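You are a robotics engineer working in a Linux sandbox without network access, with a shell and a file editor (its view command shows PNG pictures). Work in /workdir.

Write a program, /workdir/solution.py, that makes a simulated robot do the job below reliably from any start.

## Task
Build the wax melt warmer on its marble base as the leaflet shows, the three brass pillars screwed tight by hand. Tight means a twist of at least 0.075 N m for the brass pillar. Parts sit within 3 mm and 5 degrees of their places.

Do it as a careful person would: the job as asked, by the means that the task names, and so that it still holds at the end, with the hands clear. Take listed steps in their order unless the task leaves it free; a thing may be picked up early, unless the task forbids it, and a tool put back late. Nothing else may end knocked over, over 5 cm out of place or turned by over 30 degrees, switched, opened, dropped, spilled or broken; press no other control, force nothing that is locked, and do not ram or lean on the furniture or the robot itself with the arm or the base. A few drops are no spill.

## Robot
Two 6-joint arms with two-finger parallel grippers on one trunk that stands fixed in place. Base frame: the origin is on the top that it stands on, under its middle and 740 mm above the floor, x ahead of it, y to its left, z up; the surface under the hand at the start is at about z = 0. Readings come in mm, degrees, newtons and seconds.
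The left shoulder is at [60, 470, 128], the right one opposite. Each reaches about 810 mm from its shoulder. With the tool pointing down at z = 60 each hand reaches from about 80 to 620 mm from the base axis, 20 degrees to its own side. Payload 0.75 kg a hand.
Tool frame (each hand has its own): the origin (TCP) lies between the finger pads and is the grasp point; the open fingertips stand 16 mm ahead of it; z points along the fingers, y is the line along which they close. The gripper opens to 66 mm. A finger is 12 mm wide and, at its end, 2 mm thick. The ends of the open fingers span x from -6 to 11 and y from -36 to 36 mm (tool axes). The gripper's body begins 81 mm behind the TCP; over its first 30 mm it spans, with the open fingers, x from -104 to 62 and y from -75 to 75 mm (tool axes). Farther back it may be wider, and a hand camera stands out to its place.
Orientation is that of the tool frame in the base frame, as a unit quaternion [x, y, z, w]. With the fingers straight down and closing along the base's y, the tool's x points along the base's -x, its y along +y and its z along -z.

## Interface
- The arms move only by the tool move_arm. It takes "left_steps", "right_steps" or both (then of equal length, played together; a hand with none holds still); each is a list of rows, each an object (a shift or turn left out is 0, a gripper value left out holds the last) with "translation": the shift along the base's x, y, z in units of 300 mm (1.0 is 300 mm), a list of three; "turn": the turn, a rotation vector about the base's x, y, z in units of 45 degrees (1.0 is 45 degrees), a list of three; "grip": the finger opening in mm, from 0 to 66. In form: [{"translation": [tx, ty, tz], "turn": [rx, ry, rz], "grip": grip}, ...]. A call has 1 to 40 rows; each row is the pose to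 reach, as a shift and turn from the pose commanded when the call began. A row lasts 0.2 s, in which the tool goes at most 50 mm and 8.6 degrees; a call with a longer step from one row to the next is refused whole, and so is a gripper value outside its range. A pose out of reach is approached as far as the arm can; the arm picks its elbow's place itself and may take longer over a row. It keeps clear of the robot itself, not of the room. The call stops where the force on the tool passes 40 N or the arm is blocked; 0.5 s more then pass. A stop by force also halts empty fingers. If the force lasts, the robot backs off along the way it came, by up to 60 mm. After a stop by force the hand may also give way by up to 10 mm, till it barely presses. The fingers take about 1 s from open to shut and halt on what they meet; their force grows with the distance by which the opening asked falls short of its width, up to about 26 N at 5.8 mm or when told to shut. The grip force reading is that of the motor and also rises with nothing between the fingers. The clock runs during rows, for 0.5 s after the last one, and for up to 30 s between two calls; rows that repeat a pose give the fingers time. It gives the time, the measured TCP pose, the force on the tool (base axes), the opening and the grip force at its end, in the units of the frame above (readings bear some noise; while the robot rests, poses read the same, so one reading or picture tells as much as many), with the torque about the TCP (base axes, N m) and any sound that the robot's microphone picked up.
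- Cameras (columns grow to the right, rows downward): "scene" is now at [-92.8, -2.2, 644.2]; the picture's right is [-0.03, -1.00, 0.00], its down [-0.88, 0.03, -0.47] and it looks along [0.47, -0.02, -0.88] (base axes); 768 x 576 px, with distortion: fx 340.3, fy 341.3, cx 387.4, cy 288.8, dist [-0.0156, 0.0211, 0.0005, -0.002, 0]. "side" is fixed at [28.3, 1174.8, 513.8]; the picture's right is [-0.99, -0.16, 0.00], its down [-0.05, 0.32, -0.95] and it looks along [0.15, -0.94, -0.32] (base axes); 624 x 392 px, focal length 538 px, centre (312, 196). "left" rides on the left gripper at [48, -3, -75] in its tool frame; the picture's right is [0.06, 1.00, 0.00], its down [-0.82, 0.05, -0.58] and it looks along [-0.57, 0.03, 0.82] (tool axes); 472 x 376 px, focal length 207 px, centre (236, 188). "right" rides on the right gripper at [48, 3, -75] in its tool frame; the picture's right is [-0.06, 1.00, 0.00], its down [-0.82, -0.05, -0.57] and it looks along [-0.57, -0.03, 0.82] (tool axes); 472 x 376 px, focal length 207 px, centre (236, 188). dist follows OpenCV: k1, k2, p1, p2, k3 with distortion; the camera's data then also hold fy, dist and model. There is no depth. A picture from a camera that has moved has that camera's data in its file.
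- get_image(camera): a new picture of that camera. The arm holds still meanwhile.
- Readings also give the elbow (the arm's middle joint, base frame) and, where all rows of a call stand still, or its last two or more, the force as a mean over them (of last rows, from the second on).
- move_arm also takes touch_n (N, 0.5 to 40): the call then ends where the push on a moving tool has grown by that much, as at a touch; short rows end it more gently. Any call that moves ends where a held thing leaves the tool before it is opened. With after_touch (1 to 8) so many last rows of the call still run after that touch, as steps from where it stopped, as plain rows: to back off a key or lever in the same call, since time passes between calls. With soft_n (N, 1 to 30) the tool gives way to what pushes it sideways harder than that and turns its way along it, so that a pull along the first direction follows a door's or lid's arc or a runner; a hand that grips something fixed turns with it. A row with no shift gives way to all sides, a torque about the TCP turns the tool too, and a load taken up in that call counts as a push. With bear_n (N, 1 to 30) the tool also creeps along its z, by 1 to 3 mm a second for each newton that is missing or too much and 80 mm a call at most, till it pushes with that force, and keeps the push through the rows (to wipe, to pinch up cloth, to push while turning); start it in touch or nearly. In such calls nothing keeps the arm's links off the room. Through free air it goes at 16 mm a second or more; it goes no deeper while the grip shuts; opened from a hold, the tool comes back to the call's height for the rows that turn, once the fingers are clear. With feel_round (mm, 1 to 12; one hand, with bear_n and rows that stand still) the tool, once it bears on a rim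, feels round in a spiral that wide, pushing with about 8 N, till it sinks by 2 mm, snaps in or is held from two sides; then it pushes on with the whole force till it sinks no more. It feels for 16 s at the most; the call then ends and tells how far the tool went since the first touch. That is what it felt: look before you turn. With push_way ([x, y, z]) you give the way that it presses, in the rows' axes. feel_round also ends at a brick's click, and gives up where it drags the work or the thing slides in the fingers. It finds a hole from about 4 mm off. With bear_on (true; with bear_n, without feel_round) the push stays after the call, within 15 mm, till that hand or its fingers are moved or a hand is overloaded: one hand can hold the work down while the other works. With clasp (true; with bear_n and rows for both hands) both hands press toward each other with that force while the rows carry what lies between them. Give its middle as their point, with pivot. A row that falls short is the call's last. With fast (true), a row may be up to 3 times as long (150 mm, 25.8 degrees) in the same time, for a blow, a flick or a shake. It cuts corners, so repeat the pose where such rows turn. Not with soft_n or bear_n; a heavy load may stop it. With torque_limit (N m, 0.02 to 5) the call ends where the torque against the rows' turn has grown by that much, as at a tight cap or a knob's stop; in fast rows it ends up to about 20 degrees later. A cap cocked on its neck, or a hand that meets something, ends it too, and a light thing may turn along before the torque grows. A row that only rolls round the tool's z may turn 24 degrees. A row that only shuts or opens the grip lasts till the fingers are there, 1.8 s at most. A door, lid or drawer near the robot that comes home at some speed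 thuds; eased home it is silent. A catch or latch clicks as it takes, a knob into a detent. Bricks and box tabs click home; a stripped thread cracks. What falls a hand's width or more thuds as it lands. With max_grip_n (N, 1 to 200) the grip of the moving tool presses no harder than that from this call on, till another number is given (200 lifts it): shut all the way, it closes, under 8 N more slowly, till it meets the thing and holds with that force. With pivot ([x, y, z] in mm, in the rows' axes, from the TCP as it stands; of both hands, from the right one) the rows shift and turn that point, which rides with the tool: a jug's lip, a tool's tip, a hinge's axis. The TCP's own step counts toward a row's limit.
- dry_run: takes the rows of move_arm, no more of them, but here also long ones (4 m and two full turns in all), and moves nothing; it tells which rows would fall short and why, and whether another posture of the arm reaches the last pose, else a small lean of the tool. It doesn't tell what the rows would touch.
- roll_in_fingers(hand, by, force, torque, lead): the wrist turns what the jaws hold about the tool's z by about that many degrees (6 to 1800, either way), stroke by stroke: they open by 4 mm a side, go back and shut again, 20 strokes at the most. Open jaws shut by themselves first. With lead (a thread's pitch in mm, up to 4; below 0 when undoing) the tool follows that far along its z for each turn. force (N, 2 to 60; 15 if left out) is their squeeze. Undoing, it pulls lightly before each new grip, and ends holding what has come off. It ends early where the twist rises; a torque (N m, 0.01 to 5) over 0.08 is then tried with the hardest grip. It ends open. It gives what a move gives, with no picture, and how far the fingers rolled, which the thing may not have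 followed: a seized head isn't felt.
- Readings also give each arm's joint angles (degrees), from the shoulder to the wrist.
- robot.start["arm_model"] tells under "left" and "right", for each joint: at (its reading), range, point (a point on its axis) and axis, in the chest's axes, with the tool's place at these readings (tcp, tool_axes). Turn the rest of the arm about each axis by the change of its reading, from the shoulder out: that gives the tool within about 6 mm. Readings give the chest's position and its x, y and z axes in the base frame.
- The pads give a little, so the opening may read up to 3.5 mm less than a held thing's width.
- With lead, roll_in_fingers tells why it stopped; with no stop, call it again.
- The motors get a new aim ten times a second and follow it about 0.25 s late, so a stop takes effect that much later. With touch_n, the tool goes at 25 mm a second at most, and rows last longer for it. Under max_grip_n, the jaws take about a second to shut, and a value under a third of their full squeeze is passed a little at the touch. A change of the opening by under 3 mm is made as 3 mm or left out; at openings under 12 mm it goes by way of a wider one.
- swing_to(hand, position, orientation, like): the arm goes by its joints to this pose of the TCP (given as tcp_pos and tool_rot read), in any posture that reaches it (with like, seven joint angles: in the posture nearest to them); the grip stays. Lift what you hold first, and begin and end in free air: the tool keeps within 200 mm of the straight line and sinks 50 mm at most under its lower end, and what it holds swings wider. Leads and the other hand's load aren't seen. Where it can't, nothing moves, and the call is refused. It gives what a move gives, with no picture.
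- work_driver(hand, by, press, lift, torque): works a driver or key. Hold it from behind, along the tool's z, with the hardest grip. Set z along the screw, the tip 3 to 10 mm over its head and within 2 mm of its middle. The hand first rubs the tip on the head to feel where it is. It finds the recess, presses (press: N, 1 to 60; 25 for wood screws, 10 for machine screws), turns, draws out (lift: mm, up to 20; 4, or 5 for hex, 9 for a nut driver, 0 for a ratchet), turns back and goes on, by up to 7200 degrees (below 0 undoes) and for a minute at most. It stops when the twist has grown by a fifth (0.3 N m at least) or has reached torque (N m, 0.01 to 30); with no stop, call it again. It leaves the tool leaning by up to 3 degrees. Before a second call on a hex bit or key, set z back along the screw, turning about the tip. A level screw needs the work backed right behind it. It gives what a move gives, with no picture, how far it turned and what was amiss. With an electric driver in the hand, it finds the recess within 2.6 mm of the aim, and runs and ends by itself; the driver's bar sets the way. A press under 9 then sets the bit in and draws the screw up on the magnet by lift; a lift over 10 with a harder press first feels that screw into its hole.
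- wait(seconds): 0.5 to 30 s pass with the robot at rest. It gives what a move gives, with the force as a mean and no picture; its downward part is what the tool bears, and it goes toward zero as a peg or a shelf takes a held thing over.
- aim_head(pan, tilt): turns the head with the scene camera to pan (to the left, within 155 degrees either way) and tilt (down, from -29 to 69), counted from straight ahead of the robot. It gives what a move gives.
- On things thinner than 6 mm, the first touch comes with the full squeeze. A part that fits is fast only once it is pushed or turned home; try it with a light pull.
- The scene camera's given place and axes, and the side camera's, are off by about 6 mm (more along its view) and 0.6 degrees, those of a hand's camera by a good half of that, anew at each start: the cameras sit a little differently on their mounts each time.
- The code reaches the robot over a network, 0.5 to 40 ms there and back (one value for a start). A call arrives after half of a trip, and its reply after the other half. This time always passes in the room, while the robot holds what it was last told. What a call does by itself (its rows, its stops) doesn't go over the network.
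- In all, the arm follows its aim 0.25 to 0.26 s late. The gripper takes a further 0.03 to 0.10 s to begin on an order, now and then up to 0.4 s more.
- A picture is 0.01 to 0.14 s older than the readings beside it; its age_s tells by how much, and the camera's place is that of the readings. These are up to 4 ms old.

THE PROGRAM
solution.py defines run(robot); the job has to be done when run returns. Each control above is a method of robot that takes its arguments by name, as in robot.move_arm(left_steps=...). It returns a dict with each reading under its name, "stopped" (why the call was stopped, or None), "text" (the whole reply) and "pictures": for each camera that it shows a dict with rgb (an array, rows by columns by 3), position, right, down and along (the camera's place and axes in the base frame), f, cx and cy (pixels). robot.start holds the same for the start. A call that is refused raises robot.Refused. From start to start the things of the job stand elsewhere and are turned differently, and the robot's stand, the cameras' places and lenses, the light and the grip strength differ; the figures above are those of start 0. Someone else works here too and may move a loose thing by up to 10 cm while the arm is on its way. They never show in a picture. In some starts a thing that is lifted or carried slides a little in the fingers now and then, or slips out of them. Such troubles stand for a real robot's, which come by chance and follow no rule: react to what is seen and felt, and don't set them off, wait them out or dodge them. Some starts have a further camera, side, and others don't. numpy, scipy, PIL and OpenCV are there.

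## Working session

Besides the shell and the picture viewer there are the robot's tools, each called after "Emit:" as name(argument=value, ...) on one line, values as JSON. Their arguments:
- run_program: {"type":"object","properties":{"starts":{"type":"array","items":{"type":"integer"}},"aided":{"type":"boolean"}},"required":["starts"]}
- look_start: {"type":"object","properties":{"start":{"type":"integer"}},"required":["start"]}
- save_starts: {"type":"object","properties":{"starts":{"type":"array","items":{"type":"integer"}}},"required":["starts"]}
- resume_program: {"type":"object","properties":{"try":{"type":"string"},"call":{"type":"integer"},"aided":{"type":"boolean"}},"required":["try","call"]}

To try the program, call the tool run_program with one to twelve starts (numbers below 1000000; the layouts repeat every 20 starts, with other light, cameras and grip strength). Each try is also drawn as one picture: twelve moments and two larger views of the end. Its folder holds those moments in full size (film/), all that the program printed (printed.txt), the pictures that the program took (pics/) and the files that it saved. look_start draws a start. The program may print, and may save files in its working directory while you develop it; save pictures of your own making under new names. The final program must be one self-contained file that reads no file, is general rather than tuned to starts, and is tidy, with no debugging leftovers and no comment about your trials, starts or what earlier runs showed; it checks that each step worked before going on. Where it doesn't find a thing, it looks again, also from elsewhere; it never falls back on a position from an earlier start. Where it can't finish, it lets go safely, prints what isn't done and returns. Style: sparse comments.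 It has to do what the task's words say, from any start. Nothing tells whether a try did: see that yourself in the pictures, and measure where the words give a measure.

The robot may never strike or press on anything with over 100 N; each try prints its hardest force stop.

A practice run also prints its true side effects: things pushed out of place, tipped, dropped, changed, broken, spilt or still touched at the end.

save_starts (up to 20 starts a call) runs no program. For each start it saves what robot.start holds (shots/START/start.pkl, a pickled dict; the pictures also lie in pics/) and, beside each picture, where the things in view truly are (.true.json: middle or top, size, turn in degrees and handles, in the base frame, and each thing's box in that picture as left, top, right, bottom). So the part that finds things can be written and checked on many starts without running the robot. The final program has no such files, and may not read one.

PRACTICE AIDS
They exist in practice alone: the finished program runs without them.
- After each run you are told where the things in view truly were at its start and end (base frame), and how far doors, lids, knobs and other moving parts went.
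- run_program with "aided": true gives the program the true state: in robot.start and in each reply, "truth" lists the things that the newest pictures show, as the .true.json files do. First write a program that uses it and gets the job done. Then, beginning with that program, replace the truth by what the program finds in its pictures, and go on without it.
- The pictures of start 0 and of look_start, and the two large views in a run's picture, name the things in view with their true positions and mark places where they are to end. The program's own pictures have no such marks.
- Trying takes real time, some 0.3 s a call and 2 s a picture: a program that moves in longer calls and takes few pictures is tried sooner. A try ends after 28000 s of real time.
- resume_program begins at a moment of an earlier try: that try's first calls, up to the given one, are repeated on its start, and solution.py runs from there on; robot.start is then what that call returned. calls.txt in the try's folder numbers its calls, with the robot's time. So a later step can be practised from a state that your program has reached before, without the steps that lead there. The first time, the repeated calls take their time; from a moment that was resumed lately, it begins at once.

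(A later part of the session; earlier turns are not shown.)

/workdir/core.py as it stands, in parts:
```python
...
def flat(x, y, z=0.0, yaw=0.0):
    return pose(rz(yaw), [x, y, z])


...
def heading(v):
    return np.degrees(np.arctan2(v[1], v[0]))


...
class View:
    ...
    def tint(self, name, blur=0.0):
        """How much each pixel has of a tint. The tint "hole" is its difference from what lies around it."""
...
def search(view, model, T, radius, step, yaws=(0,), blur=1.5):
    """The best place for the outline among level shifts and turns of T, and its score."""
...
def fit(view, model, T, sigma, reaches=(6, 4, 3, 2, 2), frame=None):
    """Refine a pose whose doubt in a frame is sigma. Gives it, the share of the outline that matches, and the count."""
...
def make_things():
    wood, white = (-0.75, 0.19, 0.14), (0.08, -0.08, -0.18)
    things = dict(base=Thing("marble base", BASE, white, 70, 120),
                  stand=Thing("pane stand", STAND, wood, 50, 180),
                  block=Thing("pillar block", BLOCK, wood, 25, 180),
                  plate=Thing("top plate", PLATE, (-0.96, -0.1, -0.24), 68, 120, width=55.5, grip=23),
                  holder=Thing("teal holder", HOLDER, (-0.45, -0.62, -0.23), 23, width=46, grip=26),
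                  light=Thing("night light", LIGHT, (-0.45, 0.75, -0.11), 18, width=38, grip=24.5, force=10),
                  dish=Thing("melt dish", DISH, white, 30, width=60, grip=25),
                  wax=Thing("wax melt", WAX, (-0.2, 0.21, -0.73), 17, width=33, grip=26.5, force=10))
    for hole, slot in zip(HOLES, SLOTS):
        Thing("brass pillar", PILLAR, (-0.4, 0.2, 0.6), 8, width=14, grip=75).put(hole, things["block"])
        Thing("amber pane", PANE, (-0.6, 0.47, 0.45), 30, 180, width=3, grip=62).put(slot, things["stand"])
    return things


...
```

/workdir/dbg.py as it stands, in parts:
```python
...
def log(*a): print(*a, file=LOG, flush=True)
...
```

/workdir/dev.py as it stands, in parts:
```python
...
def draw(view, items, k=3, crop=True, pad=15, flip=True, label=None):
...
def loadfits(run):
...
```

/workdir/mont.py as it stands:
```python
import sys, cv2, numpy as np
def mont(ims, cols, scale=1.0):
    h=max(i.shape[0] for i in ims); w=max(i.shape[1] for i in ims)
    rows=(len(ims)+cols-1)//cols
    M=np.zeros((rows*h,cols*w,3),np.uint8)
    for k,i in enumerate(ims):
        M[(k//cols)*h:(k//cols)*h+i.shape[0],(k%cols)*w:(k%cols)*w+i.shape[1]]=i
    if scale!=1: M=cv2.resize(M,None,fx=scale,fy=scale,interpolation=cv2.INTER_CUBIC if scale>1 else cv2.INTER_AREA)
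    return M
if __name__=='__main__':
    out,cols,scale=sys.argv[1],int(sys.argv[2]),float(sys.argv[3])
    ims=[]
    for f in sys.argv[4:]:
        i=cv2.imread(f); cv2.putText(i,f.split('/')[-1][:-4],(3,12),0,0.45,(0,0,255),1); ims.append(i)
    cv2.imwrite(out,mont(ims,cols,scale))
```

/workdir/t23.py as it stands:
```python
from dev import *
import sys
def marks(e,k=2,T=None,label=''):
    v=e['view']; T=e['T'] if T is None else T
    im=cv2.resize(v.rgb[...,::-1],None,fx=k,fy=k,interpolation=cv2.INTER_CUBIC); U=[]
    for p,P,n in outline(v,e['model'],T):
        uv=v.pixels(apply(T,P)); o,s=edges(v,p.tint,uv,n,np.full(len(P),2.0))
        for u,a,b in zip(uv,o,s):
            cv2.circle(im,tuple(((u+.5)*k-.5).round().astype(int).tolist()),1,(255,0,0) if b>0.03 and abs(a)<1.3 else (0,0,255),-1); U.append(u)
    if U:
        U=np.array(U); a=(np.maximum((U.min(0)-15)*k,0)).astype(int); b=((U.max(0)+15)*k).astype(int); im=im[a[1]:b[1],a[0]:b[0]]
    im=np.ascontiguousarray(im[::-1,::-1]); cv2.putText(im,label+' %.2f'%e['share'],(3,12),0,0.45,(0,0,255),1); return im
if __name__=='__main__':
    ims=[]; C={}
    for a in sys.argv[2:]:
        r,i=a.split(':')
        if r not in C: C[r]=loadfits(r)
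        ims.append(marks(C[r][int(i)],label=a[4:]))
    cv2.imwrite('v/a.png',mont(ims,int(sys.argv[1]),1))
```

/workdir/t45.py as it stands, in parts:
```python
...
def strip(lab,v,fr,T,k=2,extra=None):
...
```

View /workdir/v/a.png

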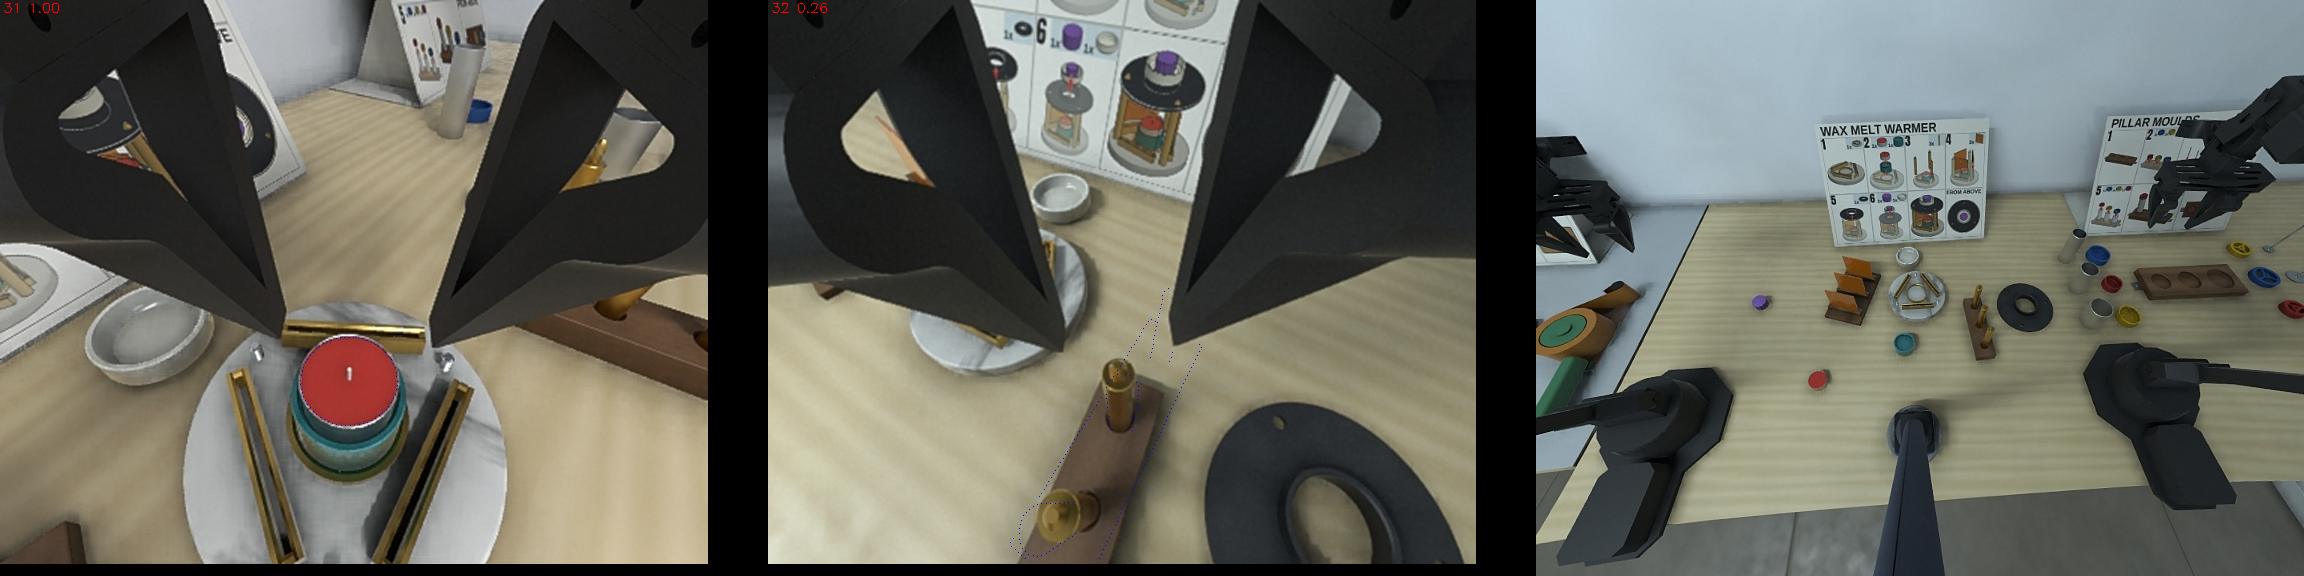

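```bash
cd /workdir && cat > t49.py <<'EOF'
from dev import *
F=loadfits('028_start34')
ims=[]
for i in (32,33,36):
    e=F[i]; v=e['view']; print(i,e['T0'][:2,3],heading(e['T0'][:,0]))
    s,T=search(v,e['model'],flat(221,-157,0,-86),12,2,range(-8,9,2),blur=2); print(' true',s,T[:2,3],heading(T[:,0]), search(v,e['model'],e['T0'],0,1,blur=2)[0])
    T2,sh,c=fit(v,e['model'],T,(5,5,1,.4,.4,3),(10,7,5,3,2,2)); print(sh,c,T2[:3,3])
    ims.append(draw(v,[(e['model'],T2)],k=1.5,crop=False))
    m=v.tint('wood'); ims.append(cv2.cvtColor(cv2.resize(np.clip((m-np.median(m))*300+100,0,255).astype(np.uint8),None,fx=1.5,fy=1.5)[::-1,::-1].copy(),cv2.COLOR_GRAY2BGR))
cv2.imwrite('v/a.png',mont(ims[:2]+ims[4:5],3,1))
EOF
python t49.py; python - <<'EOF'
import pickle,numpy as np
st=pickle.load(open('/workdir/runs/028_start34/ck_3.pkl','rb'))
for p,L,l in st['things']: print(p,L[:3,3].round(),round(np.degrees(np.arctan2(L[1,0],L[0,0]))),l)
EOF
```

```text
32 [ 266.87 -162.43] 86.27343025596457
 true 0.23800570137646734 [ 223. -163.] -88.00000000000001 0.22504778731037195
0.7902097902097902 113 [ 222.99 -163.54    0.27]
33 [ 266.86 -162.38] 86.28824759670367
 true 0.2343524700493982 [ 223. -163.] -88.00000000000001 0.23289683610200881
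0.7902097902097902 113 [ 223.54 -163.57    0.35]
36 [ 266.87 -162.41] 90.24925413719637
 true 0.23697364270387583 [ 223. -163.] -86.0 0.2520232035054101
0.6527777777777778 94 [ 223.15 -163.28    0.04]
None [320. -23.   0.] 0 False
None [334. 131.   0.] 72 False
1 [  0. -50.  10.] 0 False
1 [ 0.  0. 10.] 0 False
1 [ 0. 50. 10.] 0 False
None [ 223. -162.    0.] 94 False
5 [  0. -50.   6.] 0 False
5 [0. 0. 6.] 0 False
5 [ 0. 50.  6.] 0 False
None [ 276. -287.    0.] 38 False
0 [ 0.  0. 18.] -15 False
10 [ 0.  0. 19.] 75 False
None [440.  -5.   0.] 0 False
None [324. 359.   0.] 0 False
```

View /workdir/v/a.png

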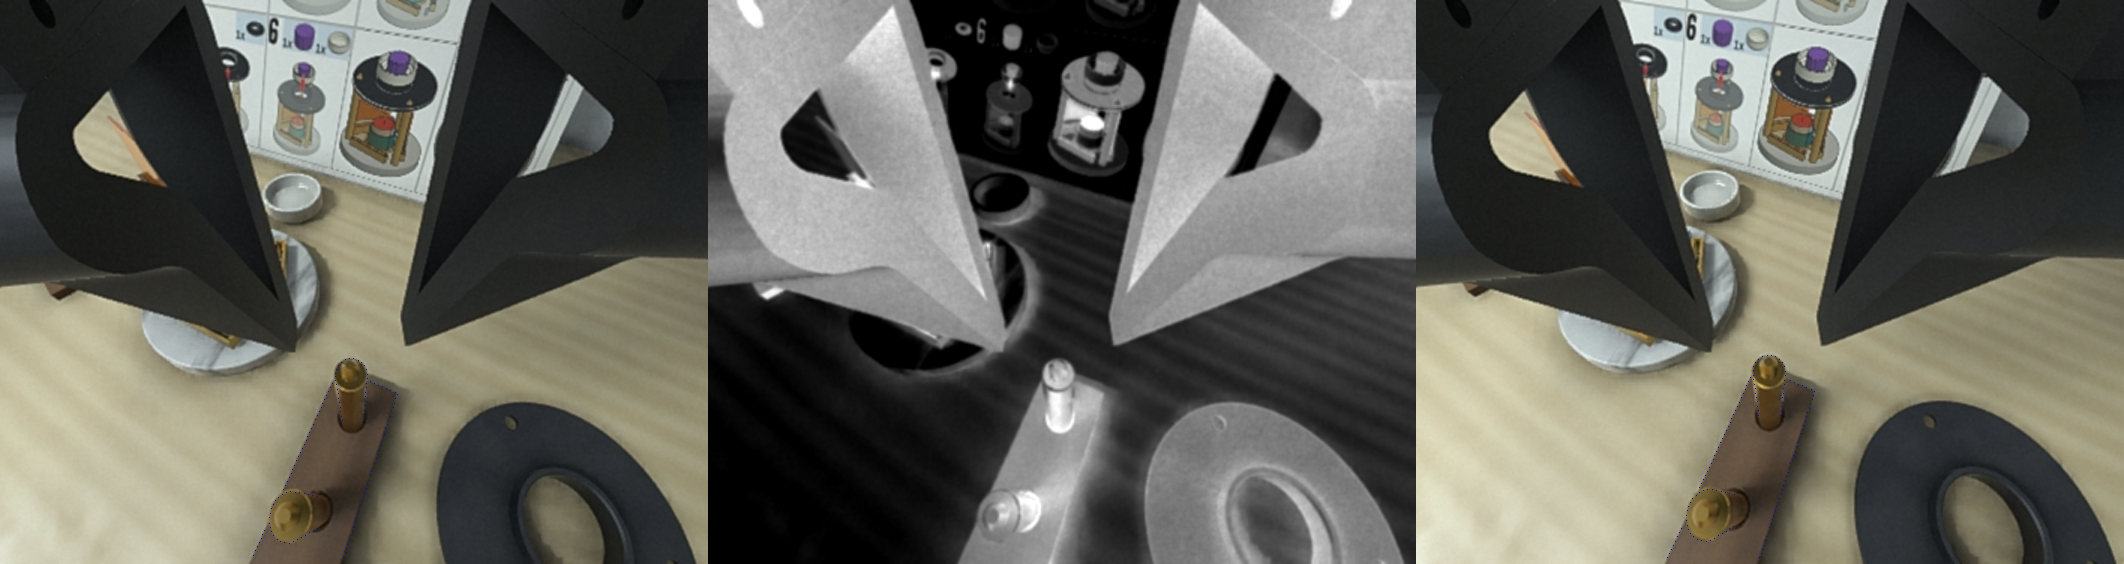

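```bash
cd /workdir && python - <<'EOF'
from t23 import *
ims=[]
for r,i in (('028_start38',10),('028_start38',15),('028_start38',39),('028_start38',42),('028_start38',43),('028_start38',44),('028_start33',14),('028_start37',14)):
    F=loadfits(r); e=F[i]; ims.append(marks(e,k=3 if 'base' not in e['name'] else 2,label=f"{r[-2:]}:{i}"))
cv2.imwrite('v/a.png',mont(ims,4,1))
EOF
for d in runs/02[78]_start*; do echo -n "$(basename $d | cut -c3,10-) "; awk '/^CK 1 /{f=1} /^CK 2 /{f=0} f' $d/log.txt | grep -E "pick|down|seated (True|False)" | head -4 | sed -E 's/ +/ /g; s/ pick t[0-9]+ c[0-9]+ (f[0-9]+) (.) teal holder tilt ([0-9]+).*/\1 \2 tilt\3/; s/ down \(0, 0\)//; s/\] \[.*/]/; s/ seated//; s/teal holder//' | tr '\n' ' '; echo; done
```

```text
720 f11 l tilt0  -3 [ 0.8 0.2 2.1 -0.3 -0. 0. ]  -7 [ 0.5 0.1 1.9 -0.3 -0. 0.3]  True  0.93 [ 0. 0.3 0.1 0.3 -0.9 0. ] 
721 f11 l tilt0  -3 [ 0.1 -0.5 -1. -0.3 -0.1 -0.1]  True  0.95 [-0.2 0.3 -0. 0.5 0.1 0. ] 
722 f12 l tilt15  -3 [ 0.1 -0.1 0.4 -0.1 -0.2 -0.1]  True  0.98 [ 0.1 0.8 1.2 1. -0.3 0. ] 
723 f12 l tilt0  -3 [ 0.5 -0.2 0.4 -0. -0.2 -0.1]  True  0.96 [ 0.1 0.4 0.8 0.3 -0.4 -0. ] 
724 f11 l tilt0  -3 [ 0.4 -0.3 -0.2 -0.2 -0. 0. ]  True  0.96 [ 0.2 -0.2 0.5 0.4 -0.1 0. ] 
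726 f12 l tilt0  -3 [ 0.4 -0.7 -0.9 -0.1 -0. -0.3]  True  0.95 [ 0.1 -0.2 0. 0.7 0.4 0. ] 
729 f11 l tilt0  -3 [-0.5 0.2 -0.5 -0.1 -0. -0.2]  True  0.98 [-0.2 0.6 0.6 0.2 -0.8 0. ] 
730 f12 l tilt0  -3 [ 0.2 0.3 -0.7 -0.1 -0. -0.1]  True  0.92 [ 0.5 0.2 -0.2 0.2 -0.3 0. ] 
731 f12 l tilt8  -3 [ 0.7 -0.3 3.2 -0.2 -0.2 -0.4]  -7 [ 0.2 0.7 2. -0.1 -0.5 -0.2]  True  0.97 [ 0.1 0.3 0.6 0.1 -0.1 0. ] 
736 f12 l tilt0  -3 [-0.3 0.2 1.6 0. 0. -0. ]  True  1.00 [0.1 0.4 0.9 0.4 0.2 0. ] 
831 f12 l tilt8  -3 [-0.5 0.5 0.8 0.1 -0.4 -0.5]  True  0.96 [-0. -0.1 0.7 0.3 -0.3 0. ] 
833 f12 l tilt8  -3 [-0.2 0.2 1. -0.2 -0.1 -0.2]  True  0.99 [-0.1 1. 0.7 0.3 -0.9 -0. ] 
834 f11 r tilt0  -3 [ 1.2 1.3 -1.5 0.4 0.1 -0.1]  True  0.99 [ 0.5 1.2 1.8 1.1 -2.5 -0. ] 
835 f11 l tilt22  -3 [ 0.5 -0.7 -0.7 -0.3 -0.2 0.1]  True  1.00 [ 0.4 0.8 -0. 0.5 -0.2 0. ] 
836 f12 l tilt0 f14 l tilt0  -3 [ 0.4 0.1 -1.3 0. -0.3 -0.2]  True  1.00 [-1.4 0.2 -0.7 0.6 1.1 0. ] 
837 f11 l tilt0  -3 [ 1.6 0. 2.4 -0.1 -0.2 -0.1]  -7 [ 0.9 -0.1 0.8 -0.1 -0.2 0.4]  True  0.88 [-0.3 0.4 0.1 -0. -0.9 0. ] 
838 f11 l tilt8  -3 [-0.1 1. 4.2 -0. -0.1 0.3]  -7 [-0.1 0.6 4. -0. -0.2 0.5]  -3 [ 0.8 0.6 5.4 -0.2 0. 0.4] 
839 f12 l tilt0  -3 [-0.1 -0.1 1.6 0. -0.1 -0.3]  True  0.98 [ 0.7 0.1 0.8 0.2 -0.3 0. ] 
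```

View /workdir/v/a.png

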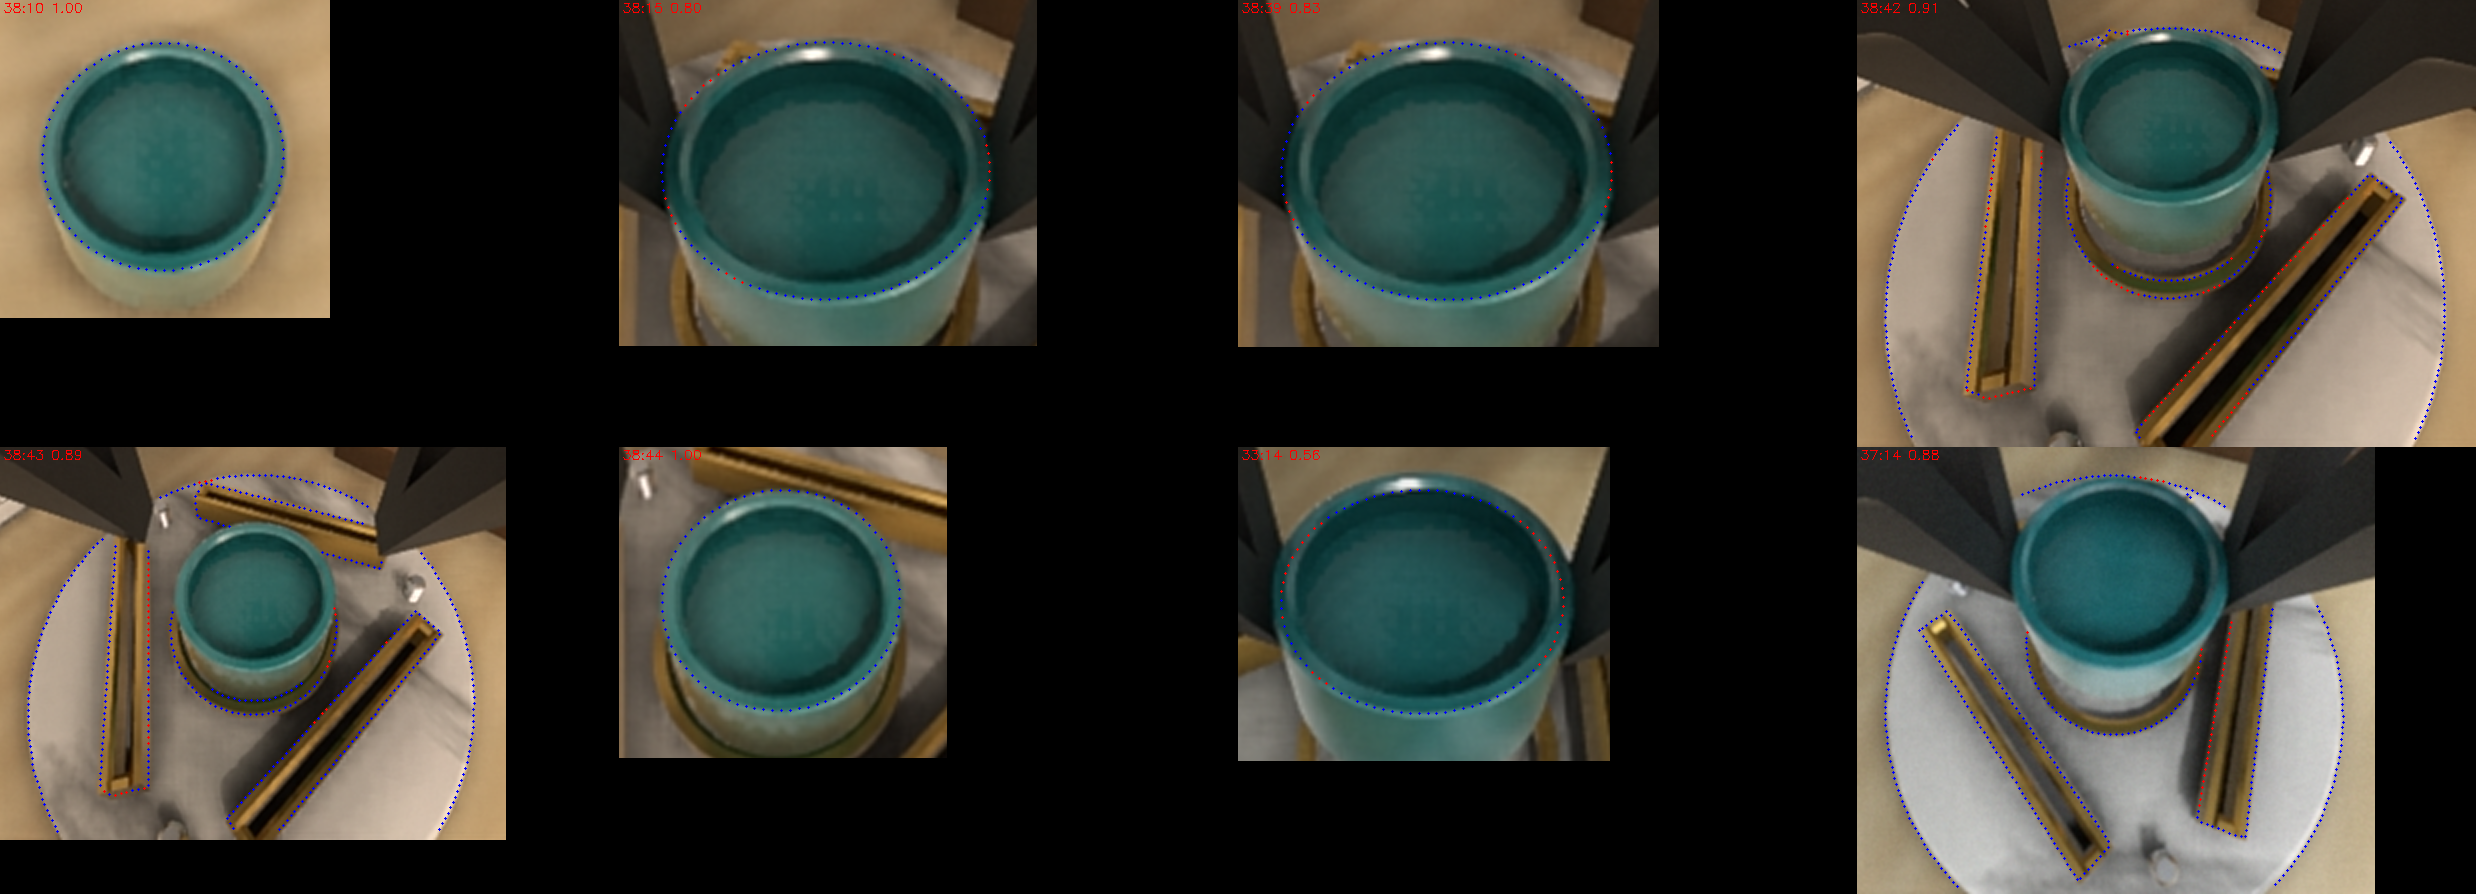

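```bash
cd /workdir && python - <<'EOF'
import glob,re,numpy as np,collections
S=collections.defaultdict(list)
for d in sorted(glob.glob('runs/02[78]_start*')):
    cur=[]
    for l in open(d+'/log.txt'):
        if 'seated sight' in l: cur.append(re.sub(r' +',' ',l.strip()).replace('seated sight ',''))
        elif l.startswith(' seated'):
            name=' '.join(l.split()[2:4])
            if len(cur)>2: print(d[7:8]+d[-2:],l.split()[1],' | '.join(cur))
            else: S[name].append(np.array(l.split('[')[1].split(']')[0].split(),float))
            cur=[]
np.set_printoptions(precision=1,suppress=True)
for k,v in S.items(): v=np.array(v); print(k,len(v),'mean',v.mean(0),'max',abs(v).max(0))
EOF
```

```text
721 True fit81 marble base 0.93 324 [ 1.1 -1. 0.6 0.2 -0.3 -0.3] | fit82 brass pillar 0.79 19 [ 0.2 0.6 -0.5 -1. -1. -0. ] | fit83 brass pillar 0.79 19 [ 0.3 -2. -0.9 -1. -1.1 -0. ] | fit84 marble base 0.92 225 [ 1.1 -0.2 -0.1 0.1 0.2 0.5] | fit85 brass pillar 0.85 23 [-0.5 0.1 -0.1 0.2 -0. -0. ]
723 False fit123 marble base 0.33 6 [ 0.4 0.8 0.5 -0. 0. 0.1] | fit124 top plate 0.38 96 [ 0.5 2.3 2.3 2.7 1. -1.9] | fit125 top plate 0.88 209 [-3.1 -3.4 6.4 2.3 6.1 3.3] | fit126 top plate 0.89 212 [ 0. -0. 0. 0. 0. 0.1] | fit127 marble base 0.42 27 [ 2.7 0.6 0.5 -0. 0.1 -0.5] | fit128 top plate 0.91 167 [ 4.2 4.1 3.5 1.8 5.7 -3.4]
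731 False fit136 marble base 0.21 3 [ 0. 0.5 -0.2 -0. 0. 0. ] | fit137 top plate 0.94 230 [ 2.2 -0.6 4.8 5.2 -3. -2.3] | fit138 marble base 0.75 60 [-1.1 -0.6 0.4 -0.1 -0.1 -0.7] | fit139 top plate 0.87 170 [ 2.6 -1.1 5.2 5.3 -3. -1.8]
731 True fit194 top plate 0.45 113 [ 0.4 -0.9 -3.9 0.7 -0.1 -0. ] | fit195 top plate 0.74 189 [-2. -8.3 -4.1 -0.4 -0.8 -0.1] | fit196 top plate 0.95 234 [-0.4 -1.7 -0.5 1.1 0.1 -0.4]
836 True fit34 marble base 0.84 424 [ 0.2 -0.5 -0.9 0.2 -0.2 -0.1] | fit35 night light 1.00 70 [ 0.8 -1. 6.6 -0.3 0. -0. ] | fit36 marble base 0.88 360 [ 0.2 -0.3 -0. 0.2 0. 0.2] | fit37 night light 1.00 43 [ 1.2 -1.8 2.3 -0. 0.1 0. ]
836 False fit130 marble base 0.64 7 [-0.6 0.2 -0. -0. -0. 0.2] | fit131 top plate 0.53 139 [-0.7 -0.9 0.8 -3.4 -1.7 -1.4] | fit132 top plate 0.79 199 [-2.3 0.6 0.5 -6.1 -0.4 -3.4] | fit133 top plate 0.96 240 [ 0.6 -0.4 -0. -0.5 0.4 1.2] | fit134 marble base 0.62 52 [ 4. -2.7 0.9 0.1 0.1 -0.8] | fit135 top plate 0.89 177 [-0.6 2.5 4.5 -4.7 -0.7 0.7]
836 False fit144 marble base 0.57 83 [ 0.4 1.9 0.7 0.1 0.1 -0. ] | fit145 top plate 0.29 83 [-1.4 -0.8 2.2 0.2 1.2 -3.4] | fit146 top plate 0.41 117 [-1.2 3.1 4.1 -1.5 2.2 -0.1] | fit147 top plate 0.85 252 [-0.6 0.3 4.5 1.4 -2.4 0.5] | fit148 marble base 0.46 38 [ 2.2 -2.9 1.2 0.1 0.1 1.1] | fit149 top plate 0.94 229 [ 2.2 -3.6 7.7 -0.2 -0.6 0.6]
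836 False fit158 marble base 0.63 80 [ 0. -0.6 1.4 0.2 0.1 -0.1] | fit159 top plate 0.84 247 [ 0. 0. 7.3 -0.7 -0.2 0.4] | fit160 marble base 0.55 45 [ 2.8 -4.5 1.4 0.2 0. 1.1] | fit161 top plate 0.95 238 [ 0.7 -0.3 7.1 -0.6 -0.6 0.4]
836 False fit170 marble base 0.67 84 [ 1. -0.7 2.5 0. 0.1 -1.4] | fit171 top plate 0.78 215 [-3.5 2.5 -3.3 -0.1 -0.8 -0.3] | fit172 marble base 0.62 50 [ 2.4 -2.7 0.4 0.1 0.2 -0.6] | fit173 top plate 0.92 222 [-3.2 2.9 -1.2 0.2 -0.7 0.3]
teal holder 18 mean [-0.   0.4  0.5  0.4 -0.4  0. ] max [1.4 1.2 1.8 1.1 2.5 0. ]
night light 17 mean [-0.5  0.   0.4  0.3  0.9  0. ] max [1.3 1.2 1.2 1.1 1.8 0. ]
brass pillar 50 mean [-0.   0.2 -0.4 -0.3 -0.3  0. ] max [1.2 1.4 0.7 1.5 1.7 0. ]
amber pane 56 mean [ 0.2 -0.  -0.3  0.4 -0.  -0.1] max [1.4 0.8 1.  2.5 1.8 2.3]
top plate 17 mean [-0.7  0.2 -0.6 -0.3 -0.3 -0.1] max [2.8 2.1 2.4 1.  0.8 1.3]
melt dish 17 mean [-0.2  0.1  0.1 -0.  -0.2  0. ] max [0.9 0.6 1.  0.4 0.5 0. ]
wax melt 17 mean [ 0.6 -0.3  1.3  0.1 -0.1  0. ] max [1.6 1.2 2.4 0.4 0.6 0. ]
```

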